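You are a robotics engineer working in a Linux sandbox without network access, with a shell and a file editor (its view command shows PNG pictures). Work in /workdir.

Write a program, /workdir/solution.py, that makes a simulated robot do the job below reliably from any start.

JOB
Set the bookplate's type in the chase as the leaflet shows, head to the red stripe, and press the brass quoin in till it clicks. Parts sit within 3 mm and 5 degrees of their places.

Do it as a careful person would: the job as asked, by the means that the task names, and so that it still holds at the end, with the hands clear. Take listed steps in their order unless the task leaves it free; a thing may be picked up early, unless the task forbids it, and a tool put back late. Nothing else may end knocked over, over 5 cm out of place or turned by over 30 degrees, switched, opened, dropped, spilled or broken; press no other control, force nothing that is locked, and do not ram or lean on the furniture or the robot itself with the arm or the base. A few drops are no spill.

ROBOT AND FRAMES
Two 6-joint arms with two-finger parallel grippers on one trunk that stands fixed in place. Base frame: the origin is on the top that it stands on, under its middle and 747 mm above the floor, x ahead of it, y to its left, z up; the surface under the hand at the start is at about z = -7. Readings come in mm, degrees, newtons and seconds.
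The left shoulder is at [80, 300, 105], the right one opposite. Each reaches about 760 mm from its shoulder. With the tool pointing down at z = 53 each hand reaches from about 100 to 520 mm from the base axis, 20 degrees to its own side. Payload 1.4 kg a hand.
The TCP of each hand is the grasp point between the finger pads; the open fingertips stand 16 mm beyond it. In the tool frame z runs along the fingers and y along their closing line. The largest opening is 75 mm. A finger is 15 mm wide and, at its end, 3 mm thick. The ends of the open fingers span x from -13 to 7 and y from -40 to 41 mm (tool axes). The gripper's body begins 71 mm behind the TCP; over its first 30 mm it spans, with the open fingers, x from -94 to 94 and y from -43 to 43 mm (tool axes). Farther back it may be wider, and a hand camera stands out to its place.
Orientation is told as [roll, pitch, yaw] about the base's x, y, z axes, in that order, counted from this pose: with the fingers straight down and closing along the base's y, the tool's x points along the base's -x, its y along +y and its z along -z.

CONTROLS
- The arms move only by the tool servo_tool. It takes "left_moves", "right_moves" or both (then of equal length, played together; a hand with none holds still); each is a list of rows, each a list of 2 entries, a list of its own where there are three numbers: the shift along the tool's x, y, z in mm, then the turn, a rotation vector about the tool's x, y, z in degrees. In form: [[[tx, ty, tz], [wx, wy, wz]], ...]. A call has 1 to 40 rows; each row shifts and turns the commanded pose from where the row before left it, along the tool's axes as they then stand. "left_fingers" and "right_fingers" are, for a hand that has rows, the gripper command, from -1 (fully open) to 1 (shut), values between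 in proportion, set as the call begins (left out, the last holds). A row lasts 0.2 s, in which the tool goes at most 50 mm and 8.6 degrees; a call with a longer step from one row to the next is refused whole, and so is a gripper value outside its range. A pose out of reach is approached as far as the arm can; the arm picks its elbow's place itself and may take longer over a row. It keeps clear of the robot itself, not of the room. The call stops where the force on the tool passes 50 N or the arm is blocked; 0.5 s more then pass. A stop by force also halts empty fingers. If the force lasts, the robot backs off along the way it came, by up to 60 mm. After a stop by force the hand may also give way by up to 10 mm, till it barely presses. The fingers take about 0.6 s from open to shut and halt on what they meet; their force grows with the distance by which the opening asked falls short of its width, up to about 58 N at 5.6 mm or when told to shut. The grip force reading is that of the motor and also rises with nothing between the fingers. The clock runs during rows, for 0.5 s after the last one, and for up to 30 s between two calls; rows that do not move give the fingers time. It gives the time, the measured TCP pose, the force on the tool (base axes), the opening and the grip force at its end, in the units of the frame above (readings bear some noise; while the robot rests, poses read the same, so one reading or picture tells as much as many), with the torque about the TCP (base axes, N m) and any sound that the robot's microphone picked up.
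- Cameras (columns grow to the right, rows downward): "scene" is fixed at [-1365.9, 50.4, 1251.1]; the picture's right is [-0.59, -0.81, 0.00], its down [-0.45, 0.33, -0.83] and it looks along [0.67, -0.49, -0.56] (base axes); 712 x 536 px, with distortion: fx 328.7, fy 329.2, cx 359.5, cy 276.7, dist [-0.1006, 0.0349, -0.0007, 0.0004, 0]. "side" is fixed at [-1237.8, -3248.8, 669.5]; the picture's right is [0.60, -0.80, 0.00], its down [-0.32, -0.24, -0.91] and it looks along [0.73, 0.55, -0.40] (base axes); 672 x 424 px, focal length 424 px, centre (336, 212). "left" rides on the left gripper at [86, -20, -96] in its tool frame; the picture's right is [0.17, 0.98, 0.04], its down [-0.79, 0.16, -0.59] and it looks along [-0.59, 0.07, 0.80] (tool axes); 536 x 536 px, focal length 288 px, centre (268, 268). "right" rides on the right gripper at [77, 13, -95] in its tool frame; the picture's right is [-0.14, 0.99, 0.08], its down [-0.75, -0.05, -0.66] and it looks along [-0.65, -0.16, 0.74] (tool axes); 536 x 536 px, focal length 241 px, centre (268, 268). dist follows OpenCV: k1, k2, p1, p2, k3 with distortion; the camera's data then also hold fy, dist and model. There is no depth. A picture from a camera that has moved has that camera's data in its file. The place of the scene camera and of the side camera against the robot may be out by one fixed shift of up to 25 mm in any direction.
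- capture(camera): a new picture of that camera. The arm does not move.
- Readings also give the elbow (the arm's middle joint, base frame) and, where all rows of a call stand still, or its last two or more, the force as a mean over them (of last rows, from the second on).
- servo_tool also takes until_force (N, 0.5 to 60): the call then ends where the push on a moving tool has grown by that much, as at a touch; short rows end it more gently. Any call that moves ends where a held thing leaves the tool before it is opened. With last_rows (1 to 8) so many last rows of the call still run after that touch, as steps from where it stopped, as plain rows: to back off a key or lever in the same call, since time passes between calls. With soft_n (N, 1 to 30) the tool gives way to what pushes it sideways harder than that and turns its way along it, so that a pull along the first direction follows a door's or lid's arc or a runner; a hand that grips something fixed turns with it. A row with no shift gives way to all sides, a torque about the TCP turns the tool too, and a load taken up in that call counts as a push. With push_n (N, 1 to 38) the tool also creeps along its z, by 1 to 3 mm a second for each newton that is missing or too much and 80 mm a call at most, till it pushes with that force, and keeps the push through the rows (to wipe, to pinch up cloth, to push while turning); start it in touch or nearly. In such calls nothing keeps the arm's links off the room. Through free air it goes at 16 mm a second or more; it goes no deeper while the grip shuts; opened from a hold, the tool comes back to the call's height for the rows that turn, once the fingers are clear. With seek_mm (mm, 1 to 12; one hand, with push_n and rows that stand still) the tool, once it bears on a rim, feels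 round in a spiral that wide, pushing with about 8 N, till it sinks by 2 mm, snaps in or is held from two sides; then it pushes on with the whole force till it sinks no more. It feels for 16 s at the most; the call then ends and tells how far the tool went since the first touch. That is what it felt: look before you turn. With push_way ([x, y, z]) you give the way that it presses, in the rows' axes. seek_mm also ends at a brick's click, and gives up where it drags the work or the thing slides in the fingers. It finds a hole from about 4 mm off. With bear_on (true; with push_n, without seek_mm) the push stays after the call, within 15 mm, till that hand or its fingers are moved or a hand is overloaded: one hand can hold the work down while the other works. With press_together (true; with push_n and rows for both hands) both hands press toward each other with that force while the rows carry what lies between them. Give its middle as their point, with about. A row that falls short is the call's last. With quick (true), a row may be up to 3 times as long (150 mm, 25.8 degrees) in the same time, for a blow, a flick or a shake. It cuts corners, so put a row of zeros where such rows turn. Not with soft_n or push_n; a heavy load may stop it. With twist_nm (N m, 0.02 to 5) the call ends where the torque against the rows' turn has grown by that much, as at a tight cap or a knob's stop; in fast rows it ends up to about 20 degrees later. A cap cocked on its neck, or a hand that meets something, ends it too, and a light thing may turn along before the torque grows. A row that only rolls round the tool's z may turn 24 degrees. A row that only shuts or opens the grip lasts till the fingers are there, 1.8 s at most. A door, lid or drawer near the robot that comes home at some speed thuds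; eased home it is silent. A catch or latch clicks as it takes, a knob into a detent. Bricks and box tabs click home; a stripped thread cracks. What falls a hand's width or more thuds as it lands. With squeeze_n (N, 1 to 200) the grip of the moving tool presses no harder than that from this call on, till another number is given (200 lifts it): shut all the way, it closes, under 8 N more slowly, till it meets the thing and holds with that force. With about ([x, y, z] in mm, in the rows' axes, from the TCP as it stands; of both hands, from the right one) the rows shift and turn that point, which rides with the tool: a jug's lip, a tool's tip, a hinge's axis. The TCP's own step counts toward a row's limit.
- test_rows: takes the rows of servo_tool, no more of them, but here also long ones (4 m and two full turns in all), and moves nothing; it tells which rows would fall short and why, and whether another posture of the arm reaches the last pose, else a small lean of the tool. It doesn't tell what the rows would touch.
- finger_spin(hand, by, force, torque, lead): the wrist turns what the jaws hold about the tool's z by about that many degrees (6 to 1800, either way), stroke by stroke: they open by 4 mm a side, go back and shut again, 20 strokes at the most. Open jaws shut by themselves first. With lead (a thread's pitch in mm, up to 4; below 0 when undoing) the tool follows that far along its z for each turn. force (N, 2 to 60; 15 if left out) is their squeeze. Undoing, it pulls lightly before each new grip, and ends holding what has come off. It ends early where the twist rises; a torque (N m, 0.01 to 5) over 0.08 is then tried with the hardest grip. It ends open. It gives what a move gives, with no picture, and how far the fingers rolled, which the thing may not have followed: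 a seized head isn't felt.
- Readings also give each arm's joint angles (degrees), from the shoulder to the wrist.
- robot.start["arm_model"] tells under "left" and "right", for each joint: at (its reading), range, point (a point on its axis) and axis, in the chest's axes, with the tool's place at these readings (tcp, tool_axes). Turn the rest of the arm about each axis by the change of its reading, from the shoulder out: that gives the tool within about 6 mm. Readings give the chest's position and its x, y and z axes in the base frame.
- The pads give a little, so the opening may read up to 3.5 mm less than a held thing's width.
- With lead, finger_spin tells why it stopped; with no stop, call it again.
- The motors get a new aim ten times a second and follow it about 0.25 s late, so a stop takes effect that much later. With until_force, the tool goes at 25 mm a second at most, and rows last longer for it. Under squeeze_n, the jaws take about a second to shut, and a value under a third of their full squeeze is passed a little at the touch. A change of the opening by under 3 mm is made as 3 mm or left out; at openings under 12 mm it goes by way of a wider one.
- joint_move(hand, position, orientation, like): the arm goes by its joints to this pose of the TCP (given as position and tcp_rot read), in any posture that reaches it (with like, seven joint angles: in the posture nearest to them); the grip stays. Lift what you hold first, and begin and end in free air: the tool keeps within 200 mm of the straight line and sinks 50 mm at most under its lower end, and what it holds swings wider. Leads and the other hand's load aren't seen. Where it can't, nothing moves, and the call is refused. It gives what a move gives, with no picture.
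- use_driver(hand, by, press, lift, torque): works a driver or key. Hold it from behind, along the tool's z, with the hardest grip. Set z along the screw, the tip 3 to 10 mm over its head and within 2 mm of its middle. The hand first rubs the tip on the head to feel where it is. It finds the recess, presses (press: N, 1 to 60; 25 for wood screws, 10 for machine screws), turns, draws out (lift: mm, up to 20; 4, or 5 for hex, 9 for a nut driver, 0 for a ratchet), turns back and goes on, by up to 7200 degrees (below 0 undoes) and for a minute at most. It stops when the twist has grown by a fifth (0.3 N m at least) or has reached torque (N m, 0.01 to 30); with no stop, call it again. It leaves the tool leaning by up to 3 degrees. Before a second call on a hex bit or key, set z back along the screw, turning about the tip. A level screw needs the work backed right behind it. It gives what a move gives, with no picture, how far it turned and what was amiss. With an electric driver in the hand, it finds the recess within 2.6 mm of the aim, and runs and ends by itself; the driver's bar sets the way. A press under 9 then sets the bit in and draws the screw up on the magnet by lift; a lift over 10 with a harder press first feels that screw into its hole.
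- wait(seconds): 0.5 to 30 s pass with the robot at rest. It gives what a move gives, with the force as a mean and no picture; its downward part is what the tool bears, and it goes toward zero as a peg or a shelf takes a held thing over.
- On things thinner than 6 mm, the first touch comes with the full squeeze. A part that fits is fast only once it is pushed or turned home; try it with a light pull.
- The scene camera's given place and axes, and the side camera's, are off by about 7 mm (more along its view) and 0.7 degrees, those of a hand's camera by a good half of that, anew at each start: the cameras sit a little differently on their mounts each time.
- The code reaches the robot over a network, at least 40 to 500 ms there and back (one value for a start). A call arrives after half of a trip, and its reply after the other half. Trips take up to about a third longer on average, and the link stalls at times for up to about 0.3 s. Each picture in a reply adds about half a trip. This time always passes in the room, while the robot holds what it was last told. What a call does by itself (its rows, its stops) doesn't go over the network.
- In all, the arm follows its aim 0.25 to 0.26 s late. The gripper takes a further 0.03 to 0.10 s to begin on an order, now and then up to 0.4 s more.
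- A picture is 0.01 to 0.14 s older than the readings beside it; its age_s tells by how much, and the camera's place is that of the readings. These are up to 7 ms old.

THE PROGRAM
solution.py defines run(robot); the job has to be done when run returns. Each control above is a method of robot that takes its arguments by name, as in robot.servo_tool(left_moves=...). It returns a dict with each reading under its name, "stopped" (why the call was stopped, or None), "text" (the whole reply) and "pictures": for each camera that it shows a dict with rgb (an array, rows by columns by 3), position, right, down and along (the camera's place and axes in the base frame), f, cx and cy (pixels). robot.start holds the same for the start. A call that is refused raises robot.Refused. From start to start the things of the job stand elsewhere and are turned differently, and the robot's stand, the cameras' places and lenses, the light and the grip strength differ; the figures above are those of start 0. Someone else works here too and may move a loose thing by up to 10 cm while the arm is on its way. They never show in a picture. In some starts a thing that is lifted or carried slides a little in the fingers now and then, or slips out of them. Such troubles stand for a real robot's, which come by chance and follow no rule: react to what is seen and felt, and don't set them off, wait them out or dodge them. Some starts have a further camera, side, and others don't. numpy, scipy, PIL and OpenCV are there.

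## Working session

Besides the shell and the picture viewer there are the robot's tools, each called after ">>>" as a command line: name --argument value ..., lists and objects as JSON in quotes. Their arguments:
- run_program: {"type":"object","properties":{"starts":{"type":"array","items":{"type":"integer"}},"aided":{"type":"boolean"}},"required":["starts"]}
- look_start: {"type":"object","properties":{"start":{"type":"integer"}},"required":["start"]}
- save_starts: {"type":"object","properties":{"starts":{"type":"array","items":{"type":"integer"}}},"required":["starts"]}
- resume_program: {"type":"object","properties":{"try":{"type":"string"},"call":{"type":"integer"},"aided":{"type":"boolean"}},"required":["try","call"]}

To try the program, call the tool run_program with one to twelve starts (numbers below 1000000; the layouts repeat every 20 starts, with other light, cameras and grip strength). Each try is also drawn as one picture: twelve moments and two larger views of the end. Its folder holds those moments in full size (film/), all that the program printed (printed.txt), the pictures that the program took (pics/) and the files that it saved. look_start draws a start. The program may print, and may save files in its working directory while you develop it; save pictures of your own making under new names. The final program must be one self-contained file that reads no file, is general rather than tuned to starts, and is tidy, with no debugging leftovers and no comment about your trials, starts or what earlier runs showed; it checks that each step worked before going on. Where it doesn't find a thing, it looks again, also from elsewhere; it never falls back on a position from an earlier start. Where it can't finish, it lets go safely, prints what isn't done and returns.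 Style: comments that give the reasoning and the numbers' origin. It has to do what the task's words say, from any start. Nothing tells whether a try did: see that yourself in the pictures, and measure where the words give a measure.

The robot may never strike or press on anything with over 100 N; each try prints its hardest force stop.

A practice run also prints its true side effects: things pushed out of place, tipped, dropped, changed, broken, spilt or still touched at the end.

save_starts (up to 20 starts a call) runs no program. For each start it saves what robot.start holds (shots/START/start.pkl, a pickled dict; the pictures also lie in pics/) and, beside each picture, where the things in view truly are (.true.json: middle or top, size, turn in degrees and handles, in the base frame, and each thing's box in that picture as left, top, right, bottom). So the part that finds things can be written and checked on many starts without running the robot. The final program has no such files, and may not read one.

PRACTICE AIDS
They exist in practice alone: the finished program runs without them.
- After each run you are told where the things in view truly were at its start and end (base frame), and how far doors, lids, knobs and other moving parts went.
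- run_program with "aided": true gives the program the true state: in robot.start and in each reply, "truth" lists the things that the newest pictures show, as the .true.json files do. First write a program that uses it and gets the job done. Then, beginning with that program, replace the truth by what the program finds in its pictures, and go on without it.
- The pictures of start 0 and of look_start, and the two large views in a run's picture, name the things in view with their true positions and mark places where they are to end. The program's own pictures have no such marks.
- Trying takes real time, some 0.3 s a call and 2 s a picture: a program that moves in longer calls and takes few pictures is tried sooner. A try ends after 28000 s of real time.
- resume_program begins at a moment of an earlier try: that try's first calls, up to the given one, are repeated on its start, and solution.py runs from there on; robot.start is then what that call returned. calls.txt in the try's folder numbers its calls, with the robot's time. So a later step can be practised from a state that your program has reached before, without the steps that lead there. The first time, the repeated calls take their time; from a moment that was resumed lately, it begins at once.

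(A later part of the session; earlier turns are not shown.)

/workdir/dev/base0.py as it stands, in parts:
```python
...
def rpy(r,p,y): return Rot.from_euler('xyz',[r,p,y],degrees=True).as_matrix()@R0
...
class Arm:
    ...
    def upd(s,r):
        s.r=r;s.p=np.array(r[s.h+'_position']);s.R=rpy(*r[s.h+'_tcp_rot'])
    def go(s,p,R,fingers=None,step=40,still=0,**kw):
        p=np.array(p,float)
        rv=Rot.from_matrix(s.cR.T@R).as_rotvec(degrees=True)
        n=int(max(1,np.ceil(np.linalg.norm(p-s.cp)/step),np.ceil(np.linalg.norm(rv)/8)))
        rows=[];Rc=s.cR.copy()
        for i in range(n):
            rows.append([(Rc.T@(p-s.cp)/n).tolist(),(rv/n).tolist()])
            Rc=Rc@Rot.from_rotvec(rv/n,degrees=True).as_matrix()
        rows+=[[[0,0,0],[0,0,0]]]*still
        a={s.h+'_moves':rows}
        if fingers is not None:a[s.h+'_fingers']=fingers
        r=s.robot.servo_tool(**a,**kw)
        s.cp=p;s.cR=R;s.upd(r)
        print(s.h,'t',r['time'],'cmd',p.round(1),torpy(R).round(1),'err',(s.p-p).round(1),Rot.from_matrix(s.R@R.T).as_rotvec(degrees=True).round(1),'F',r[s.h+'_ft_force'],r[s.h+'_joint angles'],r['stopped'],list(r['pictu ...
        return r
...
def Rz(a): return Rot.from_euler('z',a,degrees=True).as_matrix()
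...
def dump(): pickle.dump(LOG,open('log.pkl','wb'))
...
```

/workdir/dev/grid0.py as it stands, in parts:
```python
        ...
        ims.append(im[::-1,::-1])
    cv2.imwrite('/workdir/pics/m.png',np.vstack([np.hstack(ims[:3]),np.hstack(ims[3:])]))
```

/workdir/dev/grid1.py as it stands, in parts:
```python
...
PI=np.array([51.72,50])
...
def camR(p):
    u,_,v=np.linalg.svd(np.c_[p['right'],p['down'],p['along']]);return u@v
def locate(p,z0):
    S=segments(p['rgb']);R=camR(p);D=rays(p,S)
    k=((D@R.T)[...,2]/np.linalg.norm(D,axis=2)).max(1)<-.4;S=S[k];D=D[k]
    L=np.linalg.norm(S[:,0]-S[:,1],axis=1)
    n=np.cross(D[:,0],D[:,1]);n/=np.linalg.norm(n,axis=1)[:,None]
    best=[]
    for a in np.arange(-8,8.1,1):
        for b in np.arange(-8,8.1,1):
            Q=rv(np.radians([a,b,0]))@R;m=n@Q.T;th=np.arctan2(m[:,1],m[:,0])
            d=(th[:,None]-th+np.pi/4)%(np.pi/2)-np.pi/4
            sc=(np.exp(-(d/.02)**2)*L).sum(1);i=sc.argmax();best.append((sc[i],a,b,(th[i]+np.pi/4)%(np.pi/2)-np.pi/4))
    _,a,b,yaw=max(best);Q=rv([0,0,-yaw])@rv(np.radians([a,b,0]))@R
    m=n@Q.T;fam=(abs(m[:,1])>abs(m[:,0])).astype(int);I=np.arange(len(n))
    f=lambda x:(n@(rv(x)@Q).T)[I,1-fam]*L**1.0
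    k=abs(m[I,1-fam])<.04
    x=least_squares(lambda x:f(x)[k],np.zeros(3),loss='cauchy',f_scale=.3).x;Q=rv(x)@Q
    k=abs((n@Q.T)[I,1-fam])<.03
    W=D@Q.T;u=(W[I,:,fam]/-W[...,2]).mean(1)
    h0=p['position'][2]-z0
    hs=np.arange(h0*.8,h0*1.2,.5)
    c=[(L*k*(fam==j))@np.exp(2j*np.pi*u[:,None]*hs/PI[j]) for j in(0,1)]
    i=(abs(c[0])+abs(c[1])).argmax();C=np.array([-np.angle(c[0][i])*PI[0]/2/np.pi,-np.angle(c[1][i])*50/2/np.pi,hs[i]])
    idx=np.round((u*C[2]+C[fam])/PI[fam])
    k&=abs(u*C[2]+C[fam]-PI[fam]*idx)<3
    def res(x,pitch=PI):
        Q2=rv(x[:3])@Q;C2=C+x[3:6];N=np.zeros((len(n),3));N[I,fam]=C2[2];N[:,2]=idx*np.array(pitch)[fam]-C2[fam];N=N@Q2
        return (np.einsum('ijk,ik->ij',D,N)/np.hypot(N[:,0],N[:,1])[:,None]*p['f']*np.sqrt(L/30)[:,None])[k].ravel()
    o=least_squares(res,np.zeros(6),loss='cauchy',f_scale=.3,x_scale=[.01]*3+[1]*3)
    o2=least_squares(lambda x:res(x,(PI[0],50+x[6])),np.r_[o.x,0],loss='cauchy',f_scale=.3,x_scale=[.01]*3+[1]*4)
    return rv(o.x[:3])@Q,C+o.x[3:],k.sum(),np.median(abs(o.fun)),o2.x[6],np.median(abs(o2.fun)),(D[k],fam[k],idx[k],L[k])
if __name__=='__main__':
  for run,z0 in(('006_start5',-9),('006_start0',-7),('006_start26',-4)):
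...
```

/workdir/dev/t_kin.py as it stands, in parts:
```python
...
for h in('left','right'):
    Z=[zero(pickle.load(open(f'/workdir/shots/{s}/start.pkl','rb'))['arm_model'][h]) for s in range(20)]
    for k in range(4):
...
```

```bash
cd /workdir && d=$(ls -d runs/*_start9 | tail -1); echo $d; cat $d/out.txt | tr -s ' ' | tr -d ',' | sed 's/\[ /[/g; s/ \]/]/g'
```

```text
runs/009_start9
0 0 [-0.7 0.5 0.1] [0.15 -0.24 0.24 -0.23 0.01 -0.05] [-1.9 -2.7 -1.3]
0 0.5 [-0.2 0.1 0.3] [0.09 -0.31 0.29 -0.2 0.01 -0.09] [-0.7 -1.0 -0.1]
0 1 [0.5 0.9 0.3] [0.17 -0.17 0.1 -0.16 0.01 -0.17] [3.4 2.0 0.6]
0 1.5 [1.6 0.5 0.4] [0.04 -0.14 0.04 -0.13 0.01 -0.04] [-4.0 -2.3 -1.8]
0 2 [1.5 0.8 -0.1] [0.15 -0.16 0.19 -0.25 0.01 -0.15] [-2.3 0.7 0.7]
0 2.5 [2.1 0.5 0.1] [0.1 -0.2 0.19 -0.22 0.01 -0.1] [-1.8 -0.9 -0.5]
0 3 [2.1 0.5 0.1] [0.16 -0.28 0.29 -0.24 0.01 -0.16] [-2.7 -1.4 -0.8]
0 2.5 [2.1 0.5 0.1] [0.1 -0.2 0.19 -0.22 0.01 -0.1] [-2.1 -0.8 -0.8]
0 2 [2.1 0.5 0.1] [0.04 -0.12 0.1 -0.2 0.01 -0.04] [-2.1 -0.8 0.8]
0 1.5 [2.1 0.5 0.1] [-0.01 -0.04 -0. -0.18 0.01 0.01] [-1.0 -1.5 0.1]
0 1 [1.2 0.7 0.] [0.07 -0.07 0.05 -0.21 0.01 0.03] [0.8 1.1 1.5]
0 0.5 [1.3 0.8 0.] [0.01 0.04 -0.09 -0.18 0.01 0.09] [-0.7 -1.0 0.2]
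0 0 [0.2 0.5 -0.2] [0.04 0. 0.02 -0.16 0.05 0.16] [1.4 1.5 0.8]
0 -0.5 [0.2 0.5 -0.2] [-0.02 0.08 -0.08 -0.14 0.05 0.22] [2.4 -0.2 0.5]
0 -1 [-0.9 0.2 -0.3] [0.06 -0.01 0.07 -0.15 -0.04 0.14] [1.1 0.9 0.5]
0 -1.5 [-2.2 -0.1 -0.7] [0.1 -0.08 0.26 -0.18 -0. 0.1] [2.6 0.8 -0.2]
0 0 [-0.9 0. -0.5] [0.14 -0.2 0.34 -0.24 -0.04 -0.04] [-4.8 -3.3 -1.5]
1 0 [-0.9 -0.1 -0.4] [0.13 -0.22 0.35 -0.22 -0.04 -0.03] [-1.6 -1.4 -0.6]
1 0.5 [-0.4 0.5 -0.2] [0.03 -0.17 0.24 -0.2 0.05 0.07] [-2.0 -2.2 -1.5]
1 1 [-0.4 1.8 0.] [0.15 -0.14 0.15 -0.23 0.01 -0.05] [-2.8 -1.6 -0.1]
1 1.5 [-0.4 1.8 0.] [0.09 -0.22 0.24 -0.24 0.01 0.01] [-0.5 -2.3 -1.2]
1 2 [0.4 2.4 0.4] [0.01 -0.1 -0.01 -0.12 0.01 0.09] [-1.9 -1.4 -0.3]
1 2.5 [0.2 3.1 0.3] [0.09 -0.17 0.1 -0.24 -0.03 0.11] [-1.8 -3.3 -1.2]
1 3 [0.2 3.1 0.3] [0.03 -0.25 0.19 -0.26 -0.03 0.17] [-2.3 -2.3 -0.7]
1 2.5 [0.2 3.1 0.3] [0.09 -0.17 0.1 -0.24 -0.03 0.11] [-2.3 -2.7 -1.2]
1 2 [0.4 2.8 0.4] [0.08 -0.12 0.01 -0.2 -0.03 0.02] [1.2 0.7 -0.2]
1 1.5 [0.4 2.8 0.4] [0.14 -0.05 -0.08 -0.18 -0.03 -0.04] [0.5 0.5 0.8]
1 1 [-0.2 2. -0.1] [0.16 -0.08 0.09 -0.23 0.01 -0.06] [1.8 1.5 1.9]
1 0.5 [0.3 1. -0.2] [0. 0.01 0.02 -0.16 0.05 -0.] [2.1 1.9 0.3]
1 0 [0.3 1. -0.2] [0.06 0.08 -0.07 -0.14 0.05 -0.06] [2.5 2.0 0.8]
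1 -0.5 [-0.3 0.6 -0.3] [0.19 0.04 0. -0.13 -0.04 -0.19] [0.4 1.3 0.7]
1 -1 [-0.4 -0.8 -0.4] [0.07 -0.02 0.11 -0.1 -0. -0.07] [0.4 2.2 1.5]
1 -1.5 [-0.4 -0.8 -0.4] [0.14 0.06 0.02 -0.08 -0. -0.14] [2.0 2.3 0.6]
1 0 [-0.5 -0.6 -0.2] [-0.02 -0.16 0.24 -0.09 -0. 0.02] [0.1 1.1 -0.7]
2 0 [-0.5 -0.6 -0.2] [-0.02 -0.16 0.24 -0.09 -0. 0.02] [0.4 -0.3 -0.1]
2 0.5 [-0.5 -0.6 -0.2] [-0.02 -0.13 0.33 -0.2 -0. 0.02] [1.5 1.2 -1.4]
2 1 [-0.6 -0.5 -0.1] [0.01 -0.12 0.4 -0.28 -0. -0.01] [0.3 0.4 -2.9]
2 1.5 [-0.2 0.8 1.5] [0.13 -0.11 0.11 -0.22 0.01 -0.03] [2.5 1.6 1.5]
2 2 [-0.2 0.7 1.4] [0.12 -0.1 0.23 -0.35 0.01 -0.02] [1.4 0.8 0.5]
2 2.5 [-0.5 0.3 1.9] [0.08 -0.12 0.28 -0.28 0.05 0.02] [0.1 0.4 -1.9]
2 3 [-0.3 0.6 2.4] [0.1 -0.05 0.18 -0.26 0.05 0.] [0.5 -1.3 -0.7]
2 2.5 [-0.3 0.6 2.4] [0.1 -0.07 0.09 -0.15 0.05 0.] [-0.2 -0.4 -1.7]
2 2 [-0.3 0.6 2.3] [0.1 -0.09 0.02 -0.07 0.05 0.] [0.0 -0.8 -1.1]
2 1.5 [-0.3 0.5 1.7] [0.08 -0.1 0.06 -0.09 0.05 0.02] [-0.2 -0.2 0.3]
2 1 [-0.4 0.5 1.7] [0.1 -0.13 -0.01 0.01 0.05 0.] [0.1 -1.0 0.1]
2 0.5 [-0.5 0.4 1.3] [0.1 -0.17 0.01 0.03 0.05 0.] [-0.1 0.5 1.3]
2 0 [-0.5 0.2 0.8] [0.12 -0.16 0. 0.07 -0.04 -0.02] [-0.1 -0.2 1.4]
2 -0.5 [-0.6 -0.1 0.1] [0.08 -0.22 0.12 0.01 -0.04 -0.08] [1.0 1.7 1.8]
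2 -1 [-0.5 -0.2 -0.3] [0.05 -0.22 0.1 0.03 -0.04 -0.05] [1.0 1.3 2.1]
2 -1.5 [-0.9 -0.6 -0.9] [0.06 -0.33 0.26 -0.02 -0.04 0.04] [0.3 0.7 1.2]
2 0 [0. 0.5 0.] [0.07 -0.13 0.12 -0.22 0.01 0.03] [-2.2 -2.5 -0.7]
wait [0. 0.5 0.]
wait [0. 0.5 0.]
wait [0. 0.5 0.]
wait [0. 0.5 0.]
dither 0 [-0.3 -0. 0.2] [0.01 -0.18 0.17 -0.12 0.05 -0.01] [0.3 0.8 1.1]
dither 0 [0.2 -0.3 -1.2] [-0.01 -0.03 0.3 -0.35 -0.04 0.21] [-0.4 -0.4 -2.5]
dither 0 [-0.8 0.1 -0.2] [0.12 -0.2 0.27 -0.16 -0.04 -0.22] [-2.1 -2.3 -0.6]
dither 0 [-0.5 0.7 0.4] [0.11 -0.12 0.05 -0.06 0.05 -0.21] [-1.6 0.2 0.7]
dither 0 [0.3 0.6 -0.5] [0.04 -0.06 0.15 -0.31 0.02 -0.04] [-0.9 0.4 -1.1]
dither 0 [0.1 -0.6 0.8] [-0.07 -0.29 0.15 -0.09 0.01 0.27] [-0.2 -1.8 0.7]
dither 0.3 [-0.6 -0.4 -0.3] [0.08 0.01 0.07 0.09 -0.14 -0.18] [1.2 1.7 0.4]
dither 0.3 [-0. -0. -0.2] [0.05 -0.17 0.22 -0.23 -0.08 0.05] [0.9 1.0 -0.2]
dither 0.3 [0. -0.1 0.1] [-0.07 0.04 -0.06 0.07 0.13 0.17] [0.3 0.5 0.1]
dither 0.3 [-0.5 -0.1 0.2] [0.06 -0.19 0.17 -0.08 -0.04 -0.06] [0.5 0.1 -0.5]
dither 0.3 [-0.1 -0.2 -0.] [-0.08 -0. 0.02 0.03 0.13 0.08] [0.6 -1.2 0.1]
dither 0.3 [-0.6 -0.6 0.1] [-0.01 -0.2 0.22 -0.06 0.09 0.31] [0.0 0.2 0.6]
dither 0.6 [-0.4 -0.7 -0.1] [0. -0.24 0.31 -0.16 -0.04 0.2] [1.4 2.1 0.5]
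dither 0.6 [-0.7 0.7 0.5] [0.2 -0.13 0.04 -0.04 0.05 0.2] [1.5 0.1 0.3]
dither 0.6 [-0.2 -0.4 0.1] [0.06 -0.13 0.13 -0.06 -0.13 0.14] [0.1 0.5 0.4]
dither 0.6 [-0. -0.3 0.7] [-0.01 -0.27 0.15 -0.1 0.02 0.21] [-1.1 -1.5 -0.7]
dither 0.6 [-0.6 0.2 0.7] [0.15 -0.16 0.02 0.04 -0.04 0.15] [3.6 2.1 0.5]
dither 0.6 [-0.4 0.1 1.3] [0.11 -0.18 -0.1 0.19 -0.04 0.09] [-1.2 -1.7 -0.7]
down 24 [259.5 -89.4 25.2] [0. -0.1 20.] [-0.8 -0.1 1.2] None
down 22 [259.2 -89.6 23.] [0. -0.1 20.] [-0.3 -1.0 1.1] None
down 20 [259.5 -90. 20.8] [0. -0.1 20.] [-0.3 -0.3 0.6] None
down 18 [259.6 -89.9 19.2] [0. 0. 20.] [-1.0 -1.3 0.2] None
down 16 [259.3 -89.8 17.6] [0. -0.1 20.] [-0.1 -0.5 1.1] None
down 14 [259. -89.9 15.4] [0. -0.1 20.] [0.2 -0.4 0.8] None
down 12 [259. -90. 14.7] [0. -0.1 20.] [1.6 1.8 4.9] None
down 10 [259.1 -90. 14.4] [0. 0. 20.] [-0.4 0.1 8.7] None
down 8 [258.8 -90.2 14.3] [0. 0. 20.] [0.9 0.6 13.2] None
down 6 [258.5 -90.2 14.] [0. 0. 20.1] [2.4 1.3 19.0] None
down 4 [258.3 -90.6 13.3] [0.1 0.2 20.] [1.3 1.0 24.0] None
down 2 [257.5 -91.5 12.5] [0.2 0.3 20.1] [0.6 -0.1 25.6] None
down 0 [256.5 -91.7 10.8] [0.1 0.5 20.1] [0.5 -0.7 27.1] None
down 4 [258.6 -90.4 13.3] [0.3 0. 20.] [1.4 0.4 22.8] None
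down 8 [258.6 -89.9 13.8] [0.4 -0.1 20.1] [2.6 1.8 13.8] None
down 12 [258.7 -89.8 14.8] [0.3 0. 20.1] [1.9 0.8 6.2] None
down 16 [258.7 -90. 16.] [0.3 0.1 20.1] [-0.8 -0.9 -0.7] None
down 20 [258.9 -88.9 20.1] [0.3 0. 20.1] [0.7 -0.1 -1.1] None
down 24 [259.3 -89.5 23.9] [0.3 0. 20.1] [0.0 -0.2 -1.0] None
down 30 [259.1 -88.8 29.9] [0.3 0. 20.1] [0.2 0.2 -0.8] None
until 4 [259.2 -89.3 28.5] [0.4 -0.3 -0.7] stopped in row 4 (right hand): the force on the tool changed by as much as was asked; the commanded pose now lies on the row's line as far along as the tool got 128.7
still [259.7 -89.7 28.7] [1.1 0.3 -0.2] None
up15 [259.6 -89.6 42.8] [0.0 -0.3 -0.8] None
until 8 [259.4 -90.0 14.7] [0.3 0.2 3.1] None 135.7
still [259.4 -90.0 14.7] [0.8 0.4 3.3] None
up15 [259.9 -89.1 28.2] [0.7 0.0 -1.4] None
push 2 [259.3 -89.9 19.3] [-0.8 0.9 0.6] None 141.7 {'left_mean force': [-0.83 0.37 -0.59] 'right_mean force': [0.25 0.09 1.4] "right joints allow a turn about the tool's z of": [90.0 -150.0]}
still [259.3 -89.9 19.3] [1.0 0.3 0.9] None
up15 [260.2 -89.5 32.0] [0.4 0.3 -1.3] None
push 5 [259.2 -89.6 14.7] [-2.0 -1.6 4.9] None 147.7 {'left_mean force': [-0.91 0.4 -0.9] 'right_mean force': [0.3 -0.12 3.5] "right joints allow a turn about the tool's z of": [90.0 -150.0]}
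still [259.2 -89.6 14.7] [-2.3 -1.1 5.3] None
up15 [260.2 -89.6 27.8] [-1.3 -0.4 -3.1] None
```

```bash
cd /workdir/dev && cat > close0.py <<'E'
from grid1 import *
import glob,json
TR={9:dict(z0=-4,s=184/188,T=[('chase',397,37,-96),('star',417,192,59),('E',321,249,-39),('X',484,320,26),('L',271,350,30),('B',405,444,-126),('R',510,155,-50),('I',230,137,-164),('S',219,-11,99),('reglet',152,-144,40),('bar',382,-139,37),('quoin',295,-234,-107),('F',416,322,-100),('P',437,259,-117)]),
4:dict(z0=-2,s=196/188,T=[('chase',307,-78,-105),('star',325,304,167),('E',404,221,179),('X',315,93,28),('L',379,-358,92),('I',243,196,74),('B',452,-49,-172),('R',121,-20,179),('bar',257,-429,12),('quoin',283,-302,-103),('F',388,160,-113)])}
def load(d):
    out=[]
    for f in sorted(glob.glob(d+'/pics/*_left.png')+glob.glob(d+'/pics/*_right.png')):
        p=json.load(open(f[:-3]+'json'));p['rgb']=cv2.imread(f)[...,::-1].copy();p['name']=f.split('/')[-1];p['position']=np.array(p['position']);out.append(p)
    return out
def rect(p,Q,C,c,yaw,z,half,res):
    g=(np.arange(int(2*half/res))+.5)*res-half;U,V=np.meshgrid(g,-g)
    P=np.stack([U,V,0*U],-1)@Rz(yaw).T+[c[0],c[1],z];X=(P-C)@Q
    uv=(X[...,:2]/np.maximum(X[...,2:],1)*p['f']+[p['cx']-.5,p['cy']-.5]).astype(np.float32)
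    return cv2.remap(p['rgb'],uv,None,cv2.INTER_CUBIC)
if __name__=='__main__':
  for s in(9,4):
    V=load(f'/workdir/runs/007_start{s}');z0=TR[s]['z0']
    for p in V: p['loc']=locate(p,z0)
    V=[p for p in V if p['loc'][2]>15 and p['loc'][3]<.2]
    yaw=np.median([Rot.from_matrix(p['loc'][0]@camR(p).T).as_euler('xyz',degrees=True)[2] for p in V])
    d=np.array([(Rz(yaw)@p['position']-p['loc'][1]*1.009)[:2] for p in V]);P=PI*1.009
    ph=np.angle(np.exp(2j*np.pi*d/P).sum(0))*P/2/np.pi
    for p,dd in zip(V,d):
        C=p['loc'][1]*1.009;C[:2]+=ph+np.round((dd-ph)/P)*P;p['C']=Rz(-yaw)@C;p['Q']=Rz(-yaw)@p['loc'][0]
    V=[p for p in V if np.linalg.norm(p['C']-p['position']+[0,0,z0])<22]
    print(s,len(V));pickle.dump(V,open(f'/workdir/dev/close{s}.pkl','wb'))
    ims=[]
    for n,x,y,a in TR[s]['T']:
        sc=[]
        for p in V:
            X=(np.array([x,y,22])-p['C'])@p['Q'];u=X[:2]/X[2]*p['f']
            sc.append(np.linalg.norm(X)**2/(p['C'][2]-22) if X[2]>0 and abs(u[0])<220 and -230<u[1]<(-30 if n!='chase' else 0) else 1e9)
        for i in np.argsort(sc)[:1]:
            h={'chase':110,'bar':75,'reglet':75,'quoin':50}.get(n,28)
            im=rect(V[i],V[i]['Q'],V[i]['C'],(x,y),a,{'chase':24,'bar':20,'reglet':20,'quoin':16}.get(n,23)*TR[s]['s'],h,2*h/280)
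            cv2.putText(im,n+' '+V[i]['name'][:5],(3,14),0,.5,(255,255,0),1);ims.append(im[:280,:280])
    TR[s]['ims']=ims
  ims=TR[9]['ims']+TR[4]['ims']
  cv2.imwrite('/workdir/pics/m.png',np.vstack([np.hstack(ims[i:i+5]) for i in range(0,25,5)])[...,::-1])
E
python3 close0.py
```

```text
9 47
4 64
```

View /workdir/pics/m.png

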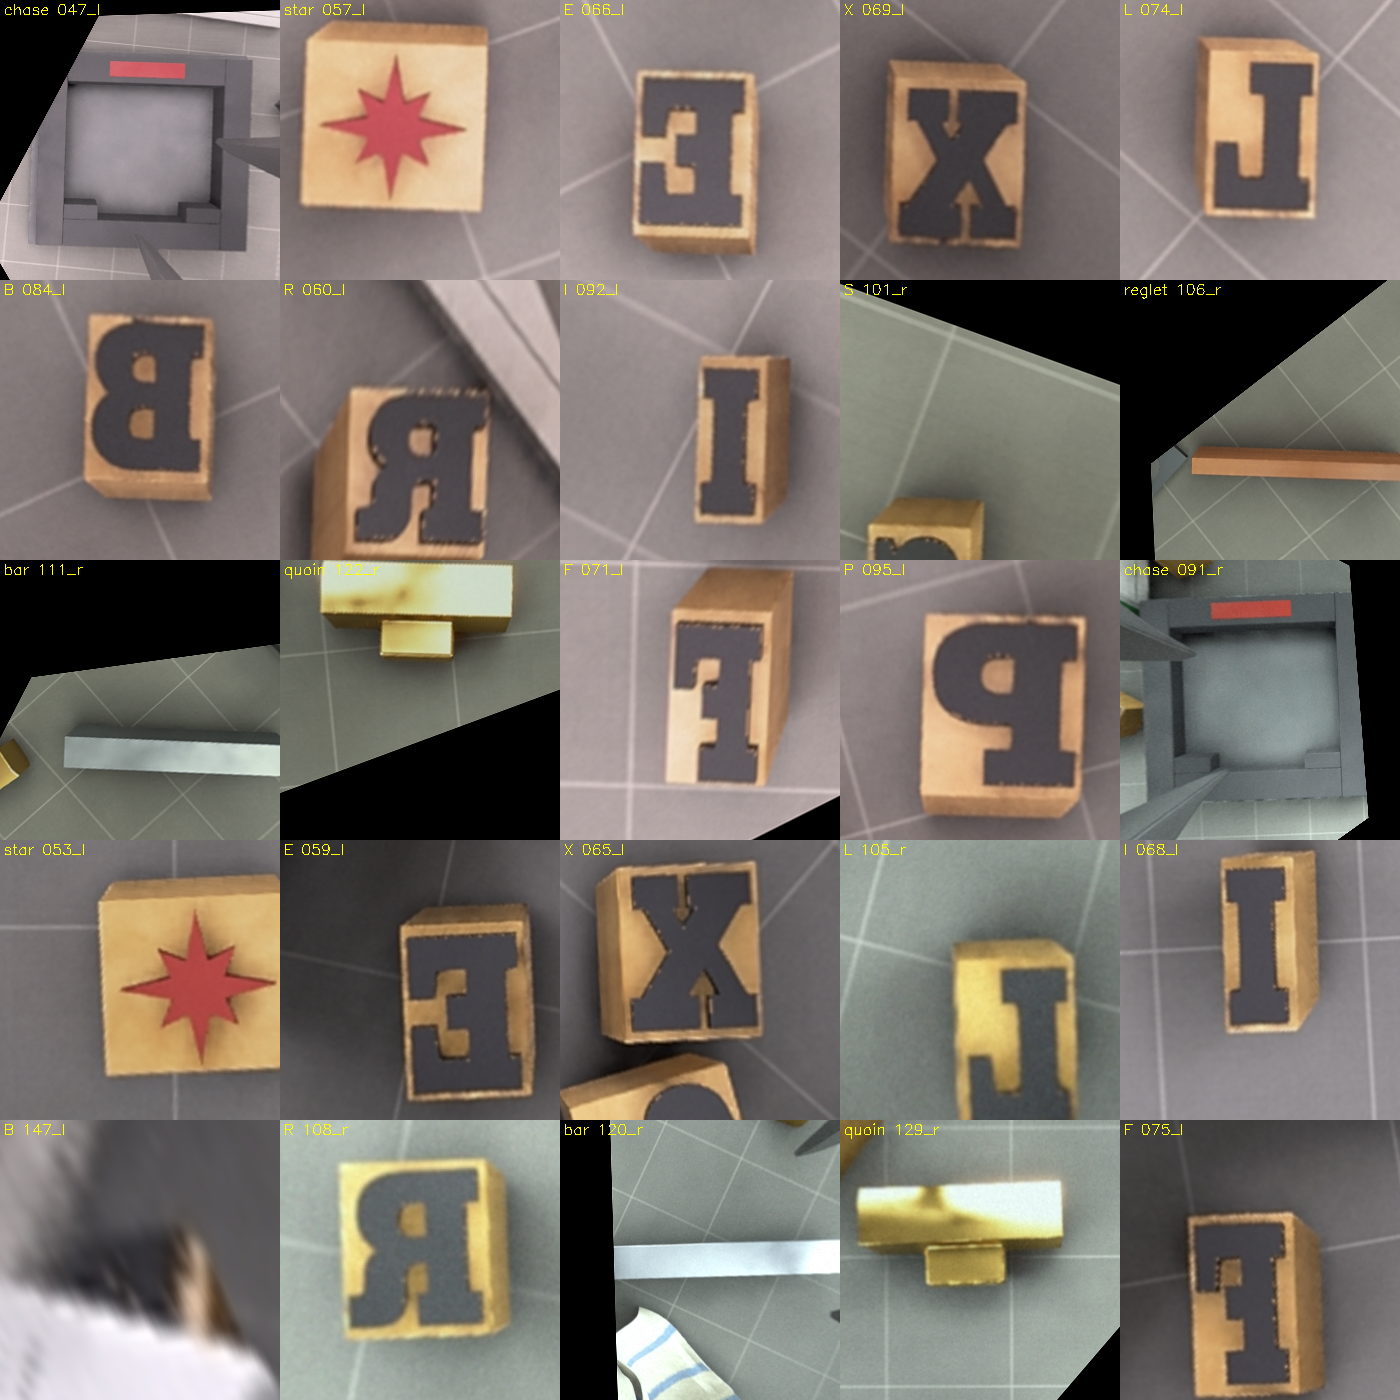

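```bash
cd /workdir/dev && cat > mos0.py <<'E'
from close0 import *
ims=[]
for d,z0 in(('007_start9',-4),('006_start0',-7)):
  for h in('left','right'):
    V=[p for p in load('/workdir/runs/'+d) if h in p['name']]
    for p in V: p['loc']=locate(p,z0)
    print([(p['name'][:3],int(p['loc'][2]),round(float(p['loc'][3]),2)) for p in V if p['loc'][3]>.16])
    V=[p for p in V if p['loc'][2]>15 and p['loc'][3]<.16]
    yaw=np.median([Rot.from_matrix(p['loc'][0]@camR(p).T).as_euler('xyz',degrees=True)[2] for p in V])
    dd=np.array([(Rz(yaw)@p['position']-p['loc'][1]*1.009)[:2] for p in V]);P=PI*1.009
    ph=np.angle(np.exp(2j*np.pi*dd/P).sum(0))*P/2/np.pi;print(d,h,yaw,ph,((dd-ph+P/2)%P-P/2).std(0))
    X,Y=np.meshgrid(np.arange(700,-100,-1.),np.arange(700,-700,-1.),indexing='ij');best=np.zeros(X.shape);out=np.zeros(X.shape+(3,),np.uint8)
    for p,e in zip(V,dd):
        C=p['loc'][1]*1.009;C[:2]+=ph+np.round((e-ph)/P)*P
        W=(np.stack([X,Y,0*X],-1)-C)@p['loc'][0];uv=(W[...,:2]/np.maximum(W[...,2:],1)*p['f']+267.5).astype(np.float32)
        w=(uv[...,0]>0)*(uv[...,0]<535)*(uv[...,1]>0)*(uv[...,1]<330)*np.where(uv[...,1]<215,1,.05)*C[2]**2/(W**2).sum(-1)**1.2
        m=w>best;out[m]=cv2.remap(p['rgb'],uv,None,1)[m];best=np.maximum(best,w)
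    ims.append(out[:,:900] if h=='left' else out[:,500:])
cv2.imwrite('/workdir/pics/m.png',np.vstack([np.hstack(ims[:2]),np.hstack(ims[2:])])[...,::-1])
E
python3 mos0.py
```

```text
[('063', 45, 0.16), ('137', 34, 0.17)]
007_start9 left 11.46505446943247 [-1.5  18.01] [5.16 3.26]
[('024', 70, 0.24), ('034', 71, 0.26), ('037', 73, 0.25), ('039', 73, 0.4), ('041', 70, 0.43), ('044', 70, 0.24)]
007_start9 right 11.98034758398438 [-23.99  20.18] [6.55 5.6 ]
[]
006_start0 left -9.404785598706681 [-8.89  6.78] [3.42 3.  ]
[]
006_start0 right -10.530458609547196 [-8.32 -2.43] [1.52 1.28]
```

View /workdir/pics/m.png

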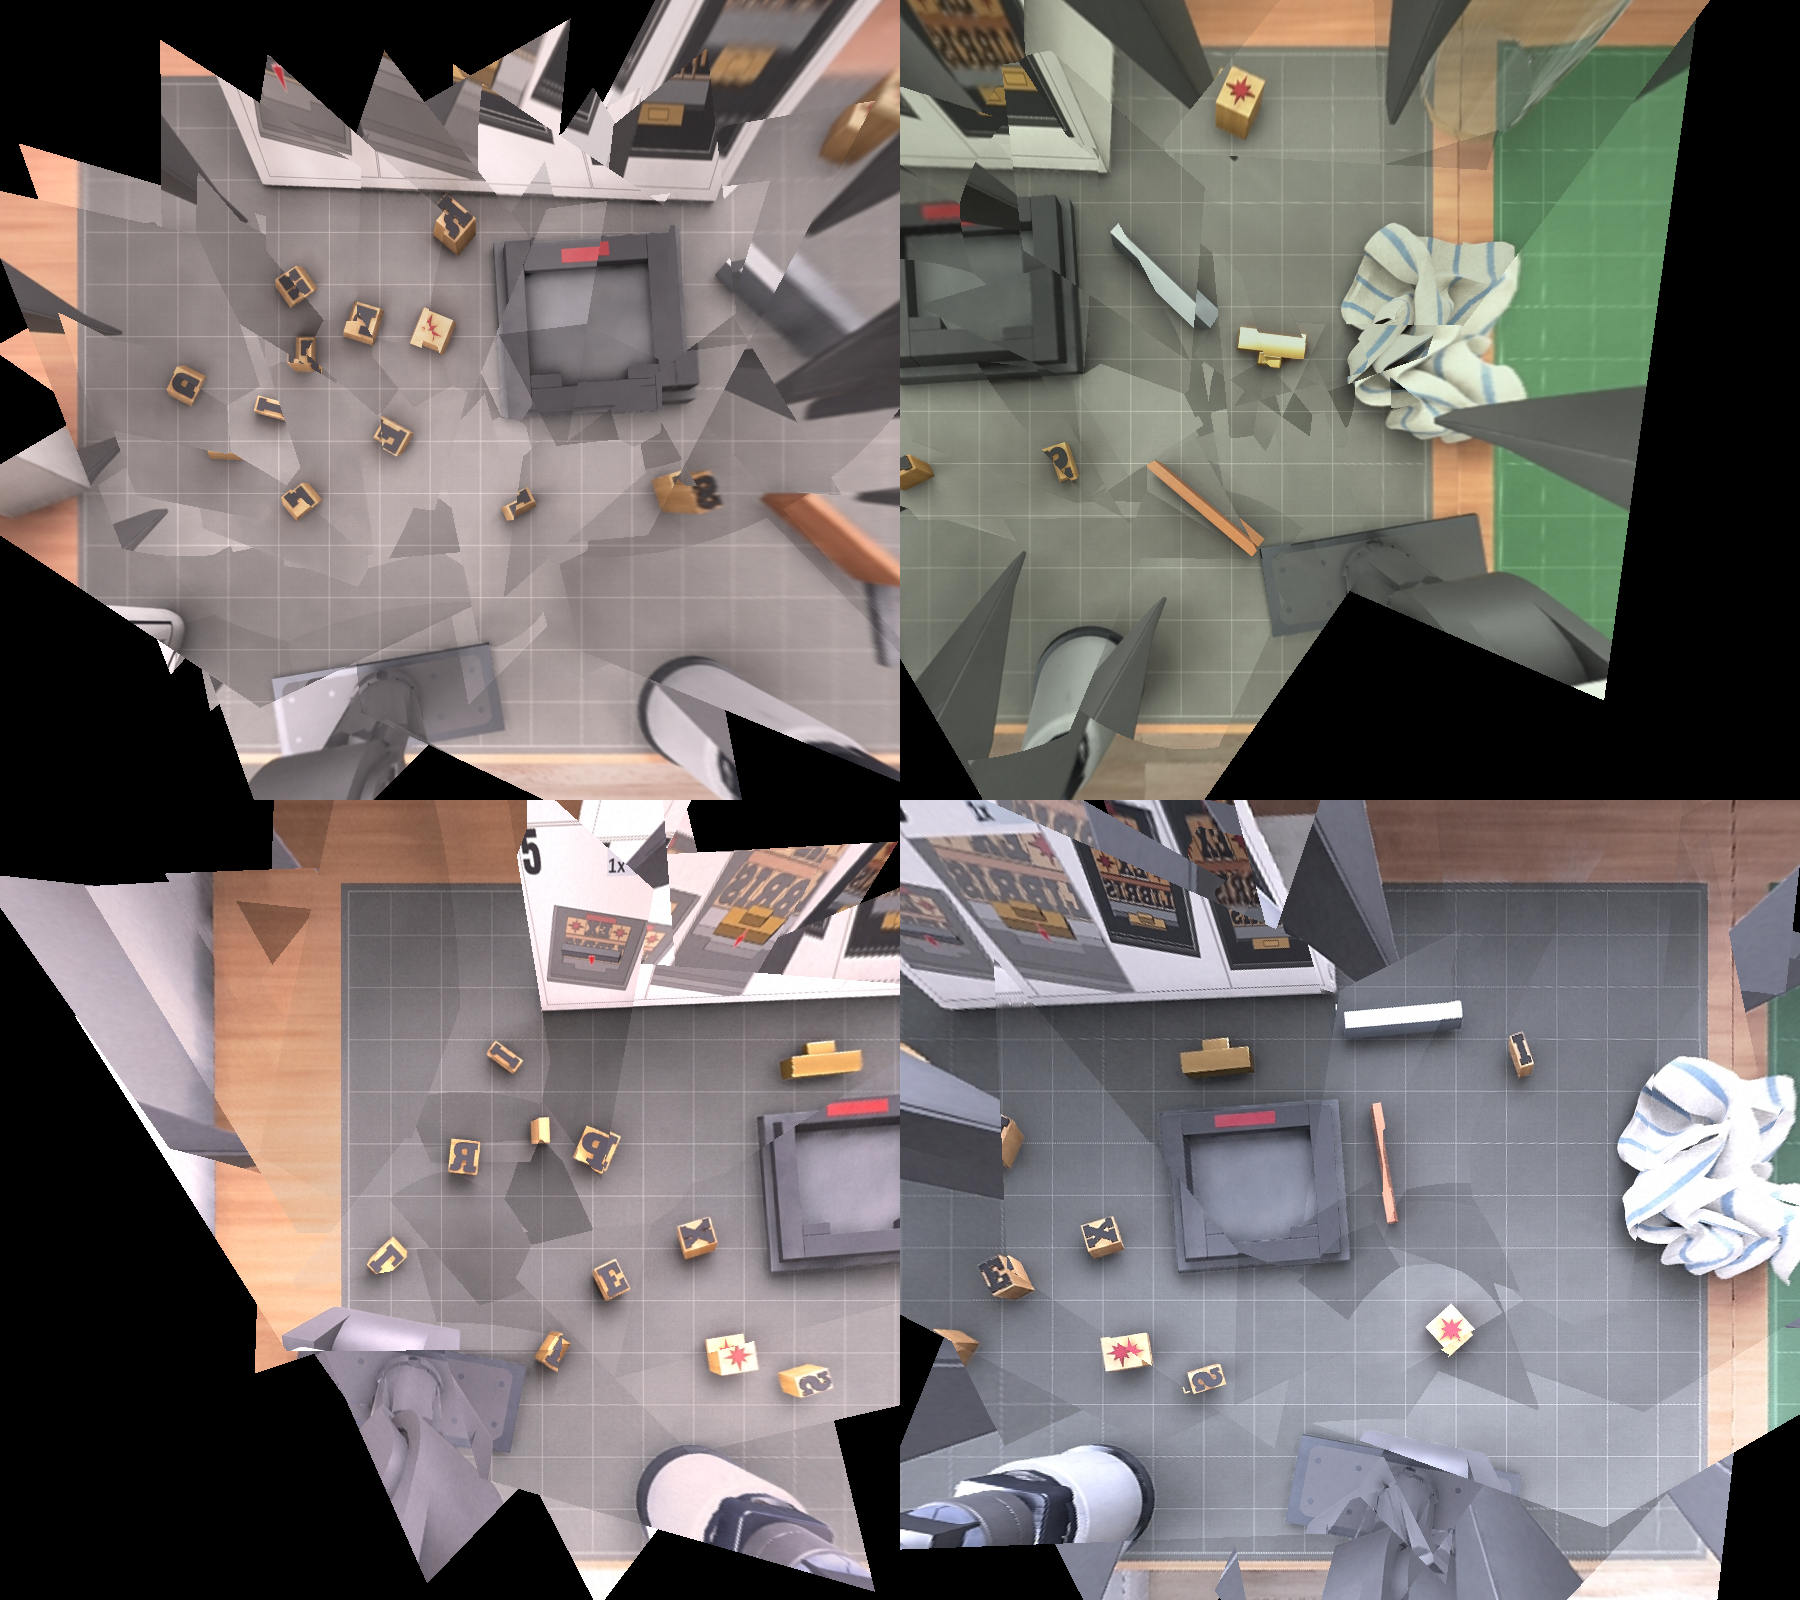

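```bash
cd /workdir/dev && cat > fing0.py <<'E'
from grid1 import *
ims=[]
for s,h in((18,'left'),(1000,'right')):
    S=pickle.load(open(f'/workdir/shots/{s}/start.pkl','rb'));p=S['pictures'][h]
    im=cv2.resize(p['rgb'][190:500,:,::-1],None,fx=3,fy=3,interpolation=cv2.INTER_CUBIC)
    for x in range(0,536,50): cv2.putText(im,str(x),(x*3,12),0,.45,(0,0,255),1);cv2.line(im,(x*3+1,0),(x*3+1,25),(0,0,255))
    for y in range(200,500,50):
        cv2.putText(im,str(y),(0,(y-190)*3),0,.45,(0,0,255),1)
        for x in range(0,536,50): cv2.circle(im,(x*3+1,(y-190)*3+1),1,(0,0,255),-1)
    R=rpy(*S[h+'_tcp_rot'])
    for y in(-37.5,37.5):
        for z in (0,16):
            X=(R@[0,y,z]+S[h+'_position']-p['position'])@camR(p);u=X[:2]/X[2]*p['f']+268
            cv2.circle(im,(int(u[0]*3),int((u[1]-190)*3)),3,(0,255,0),-1)
    ims.append(im)
cv2.imwrite('/workdir/pics/m.png',np.vstack(ims))
E
python3 fing0.py
```

```text
(no output)
```

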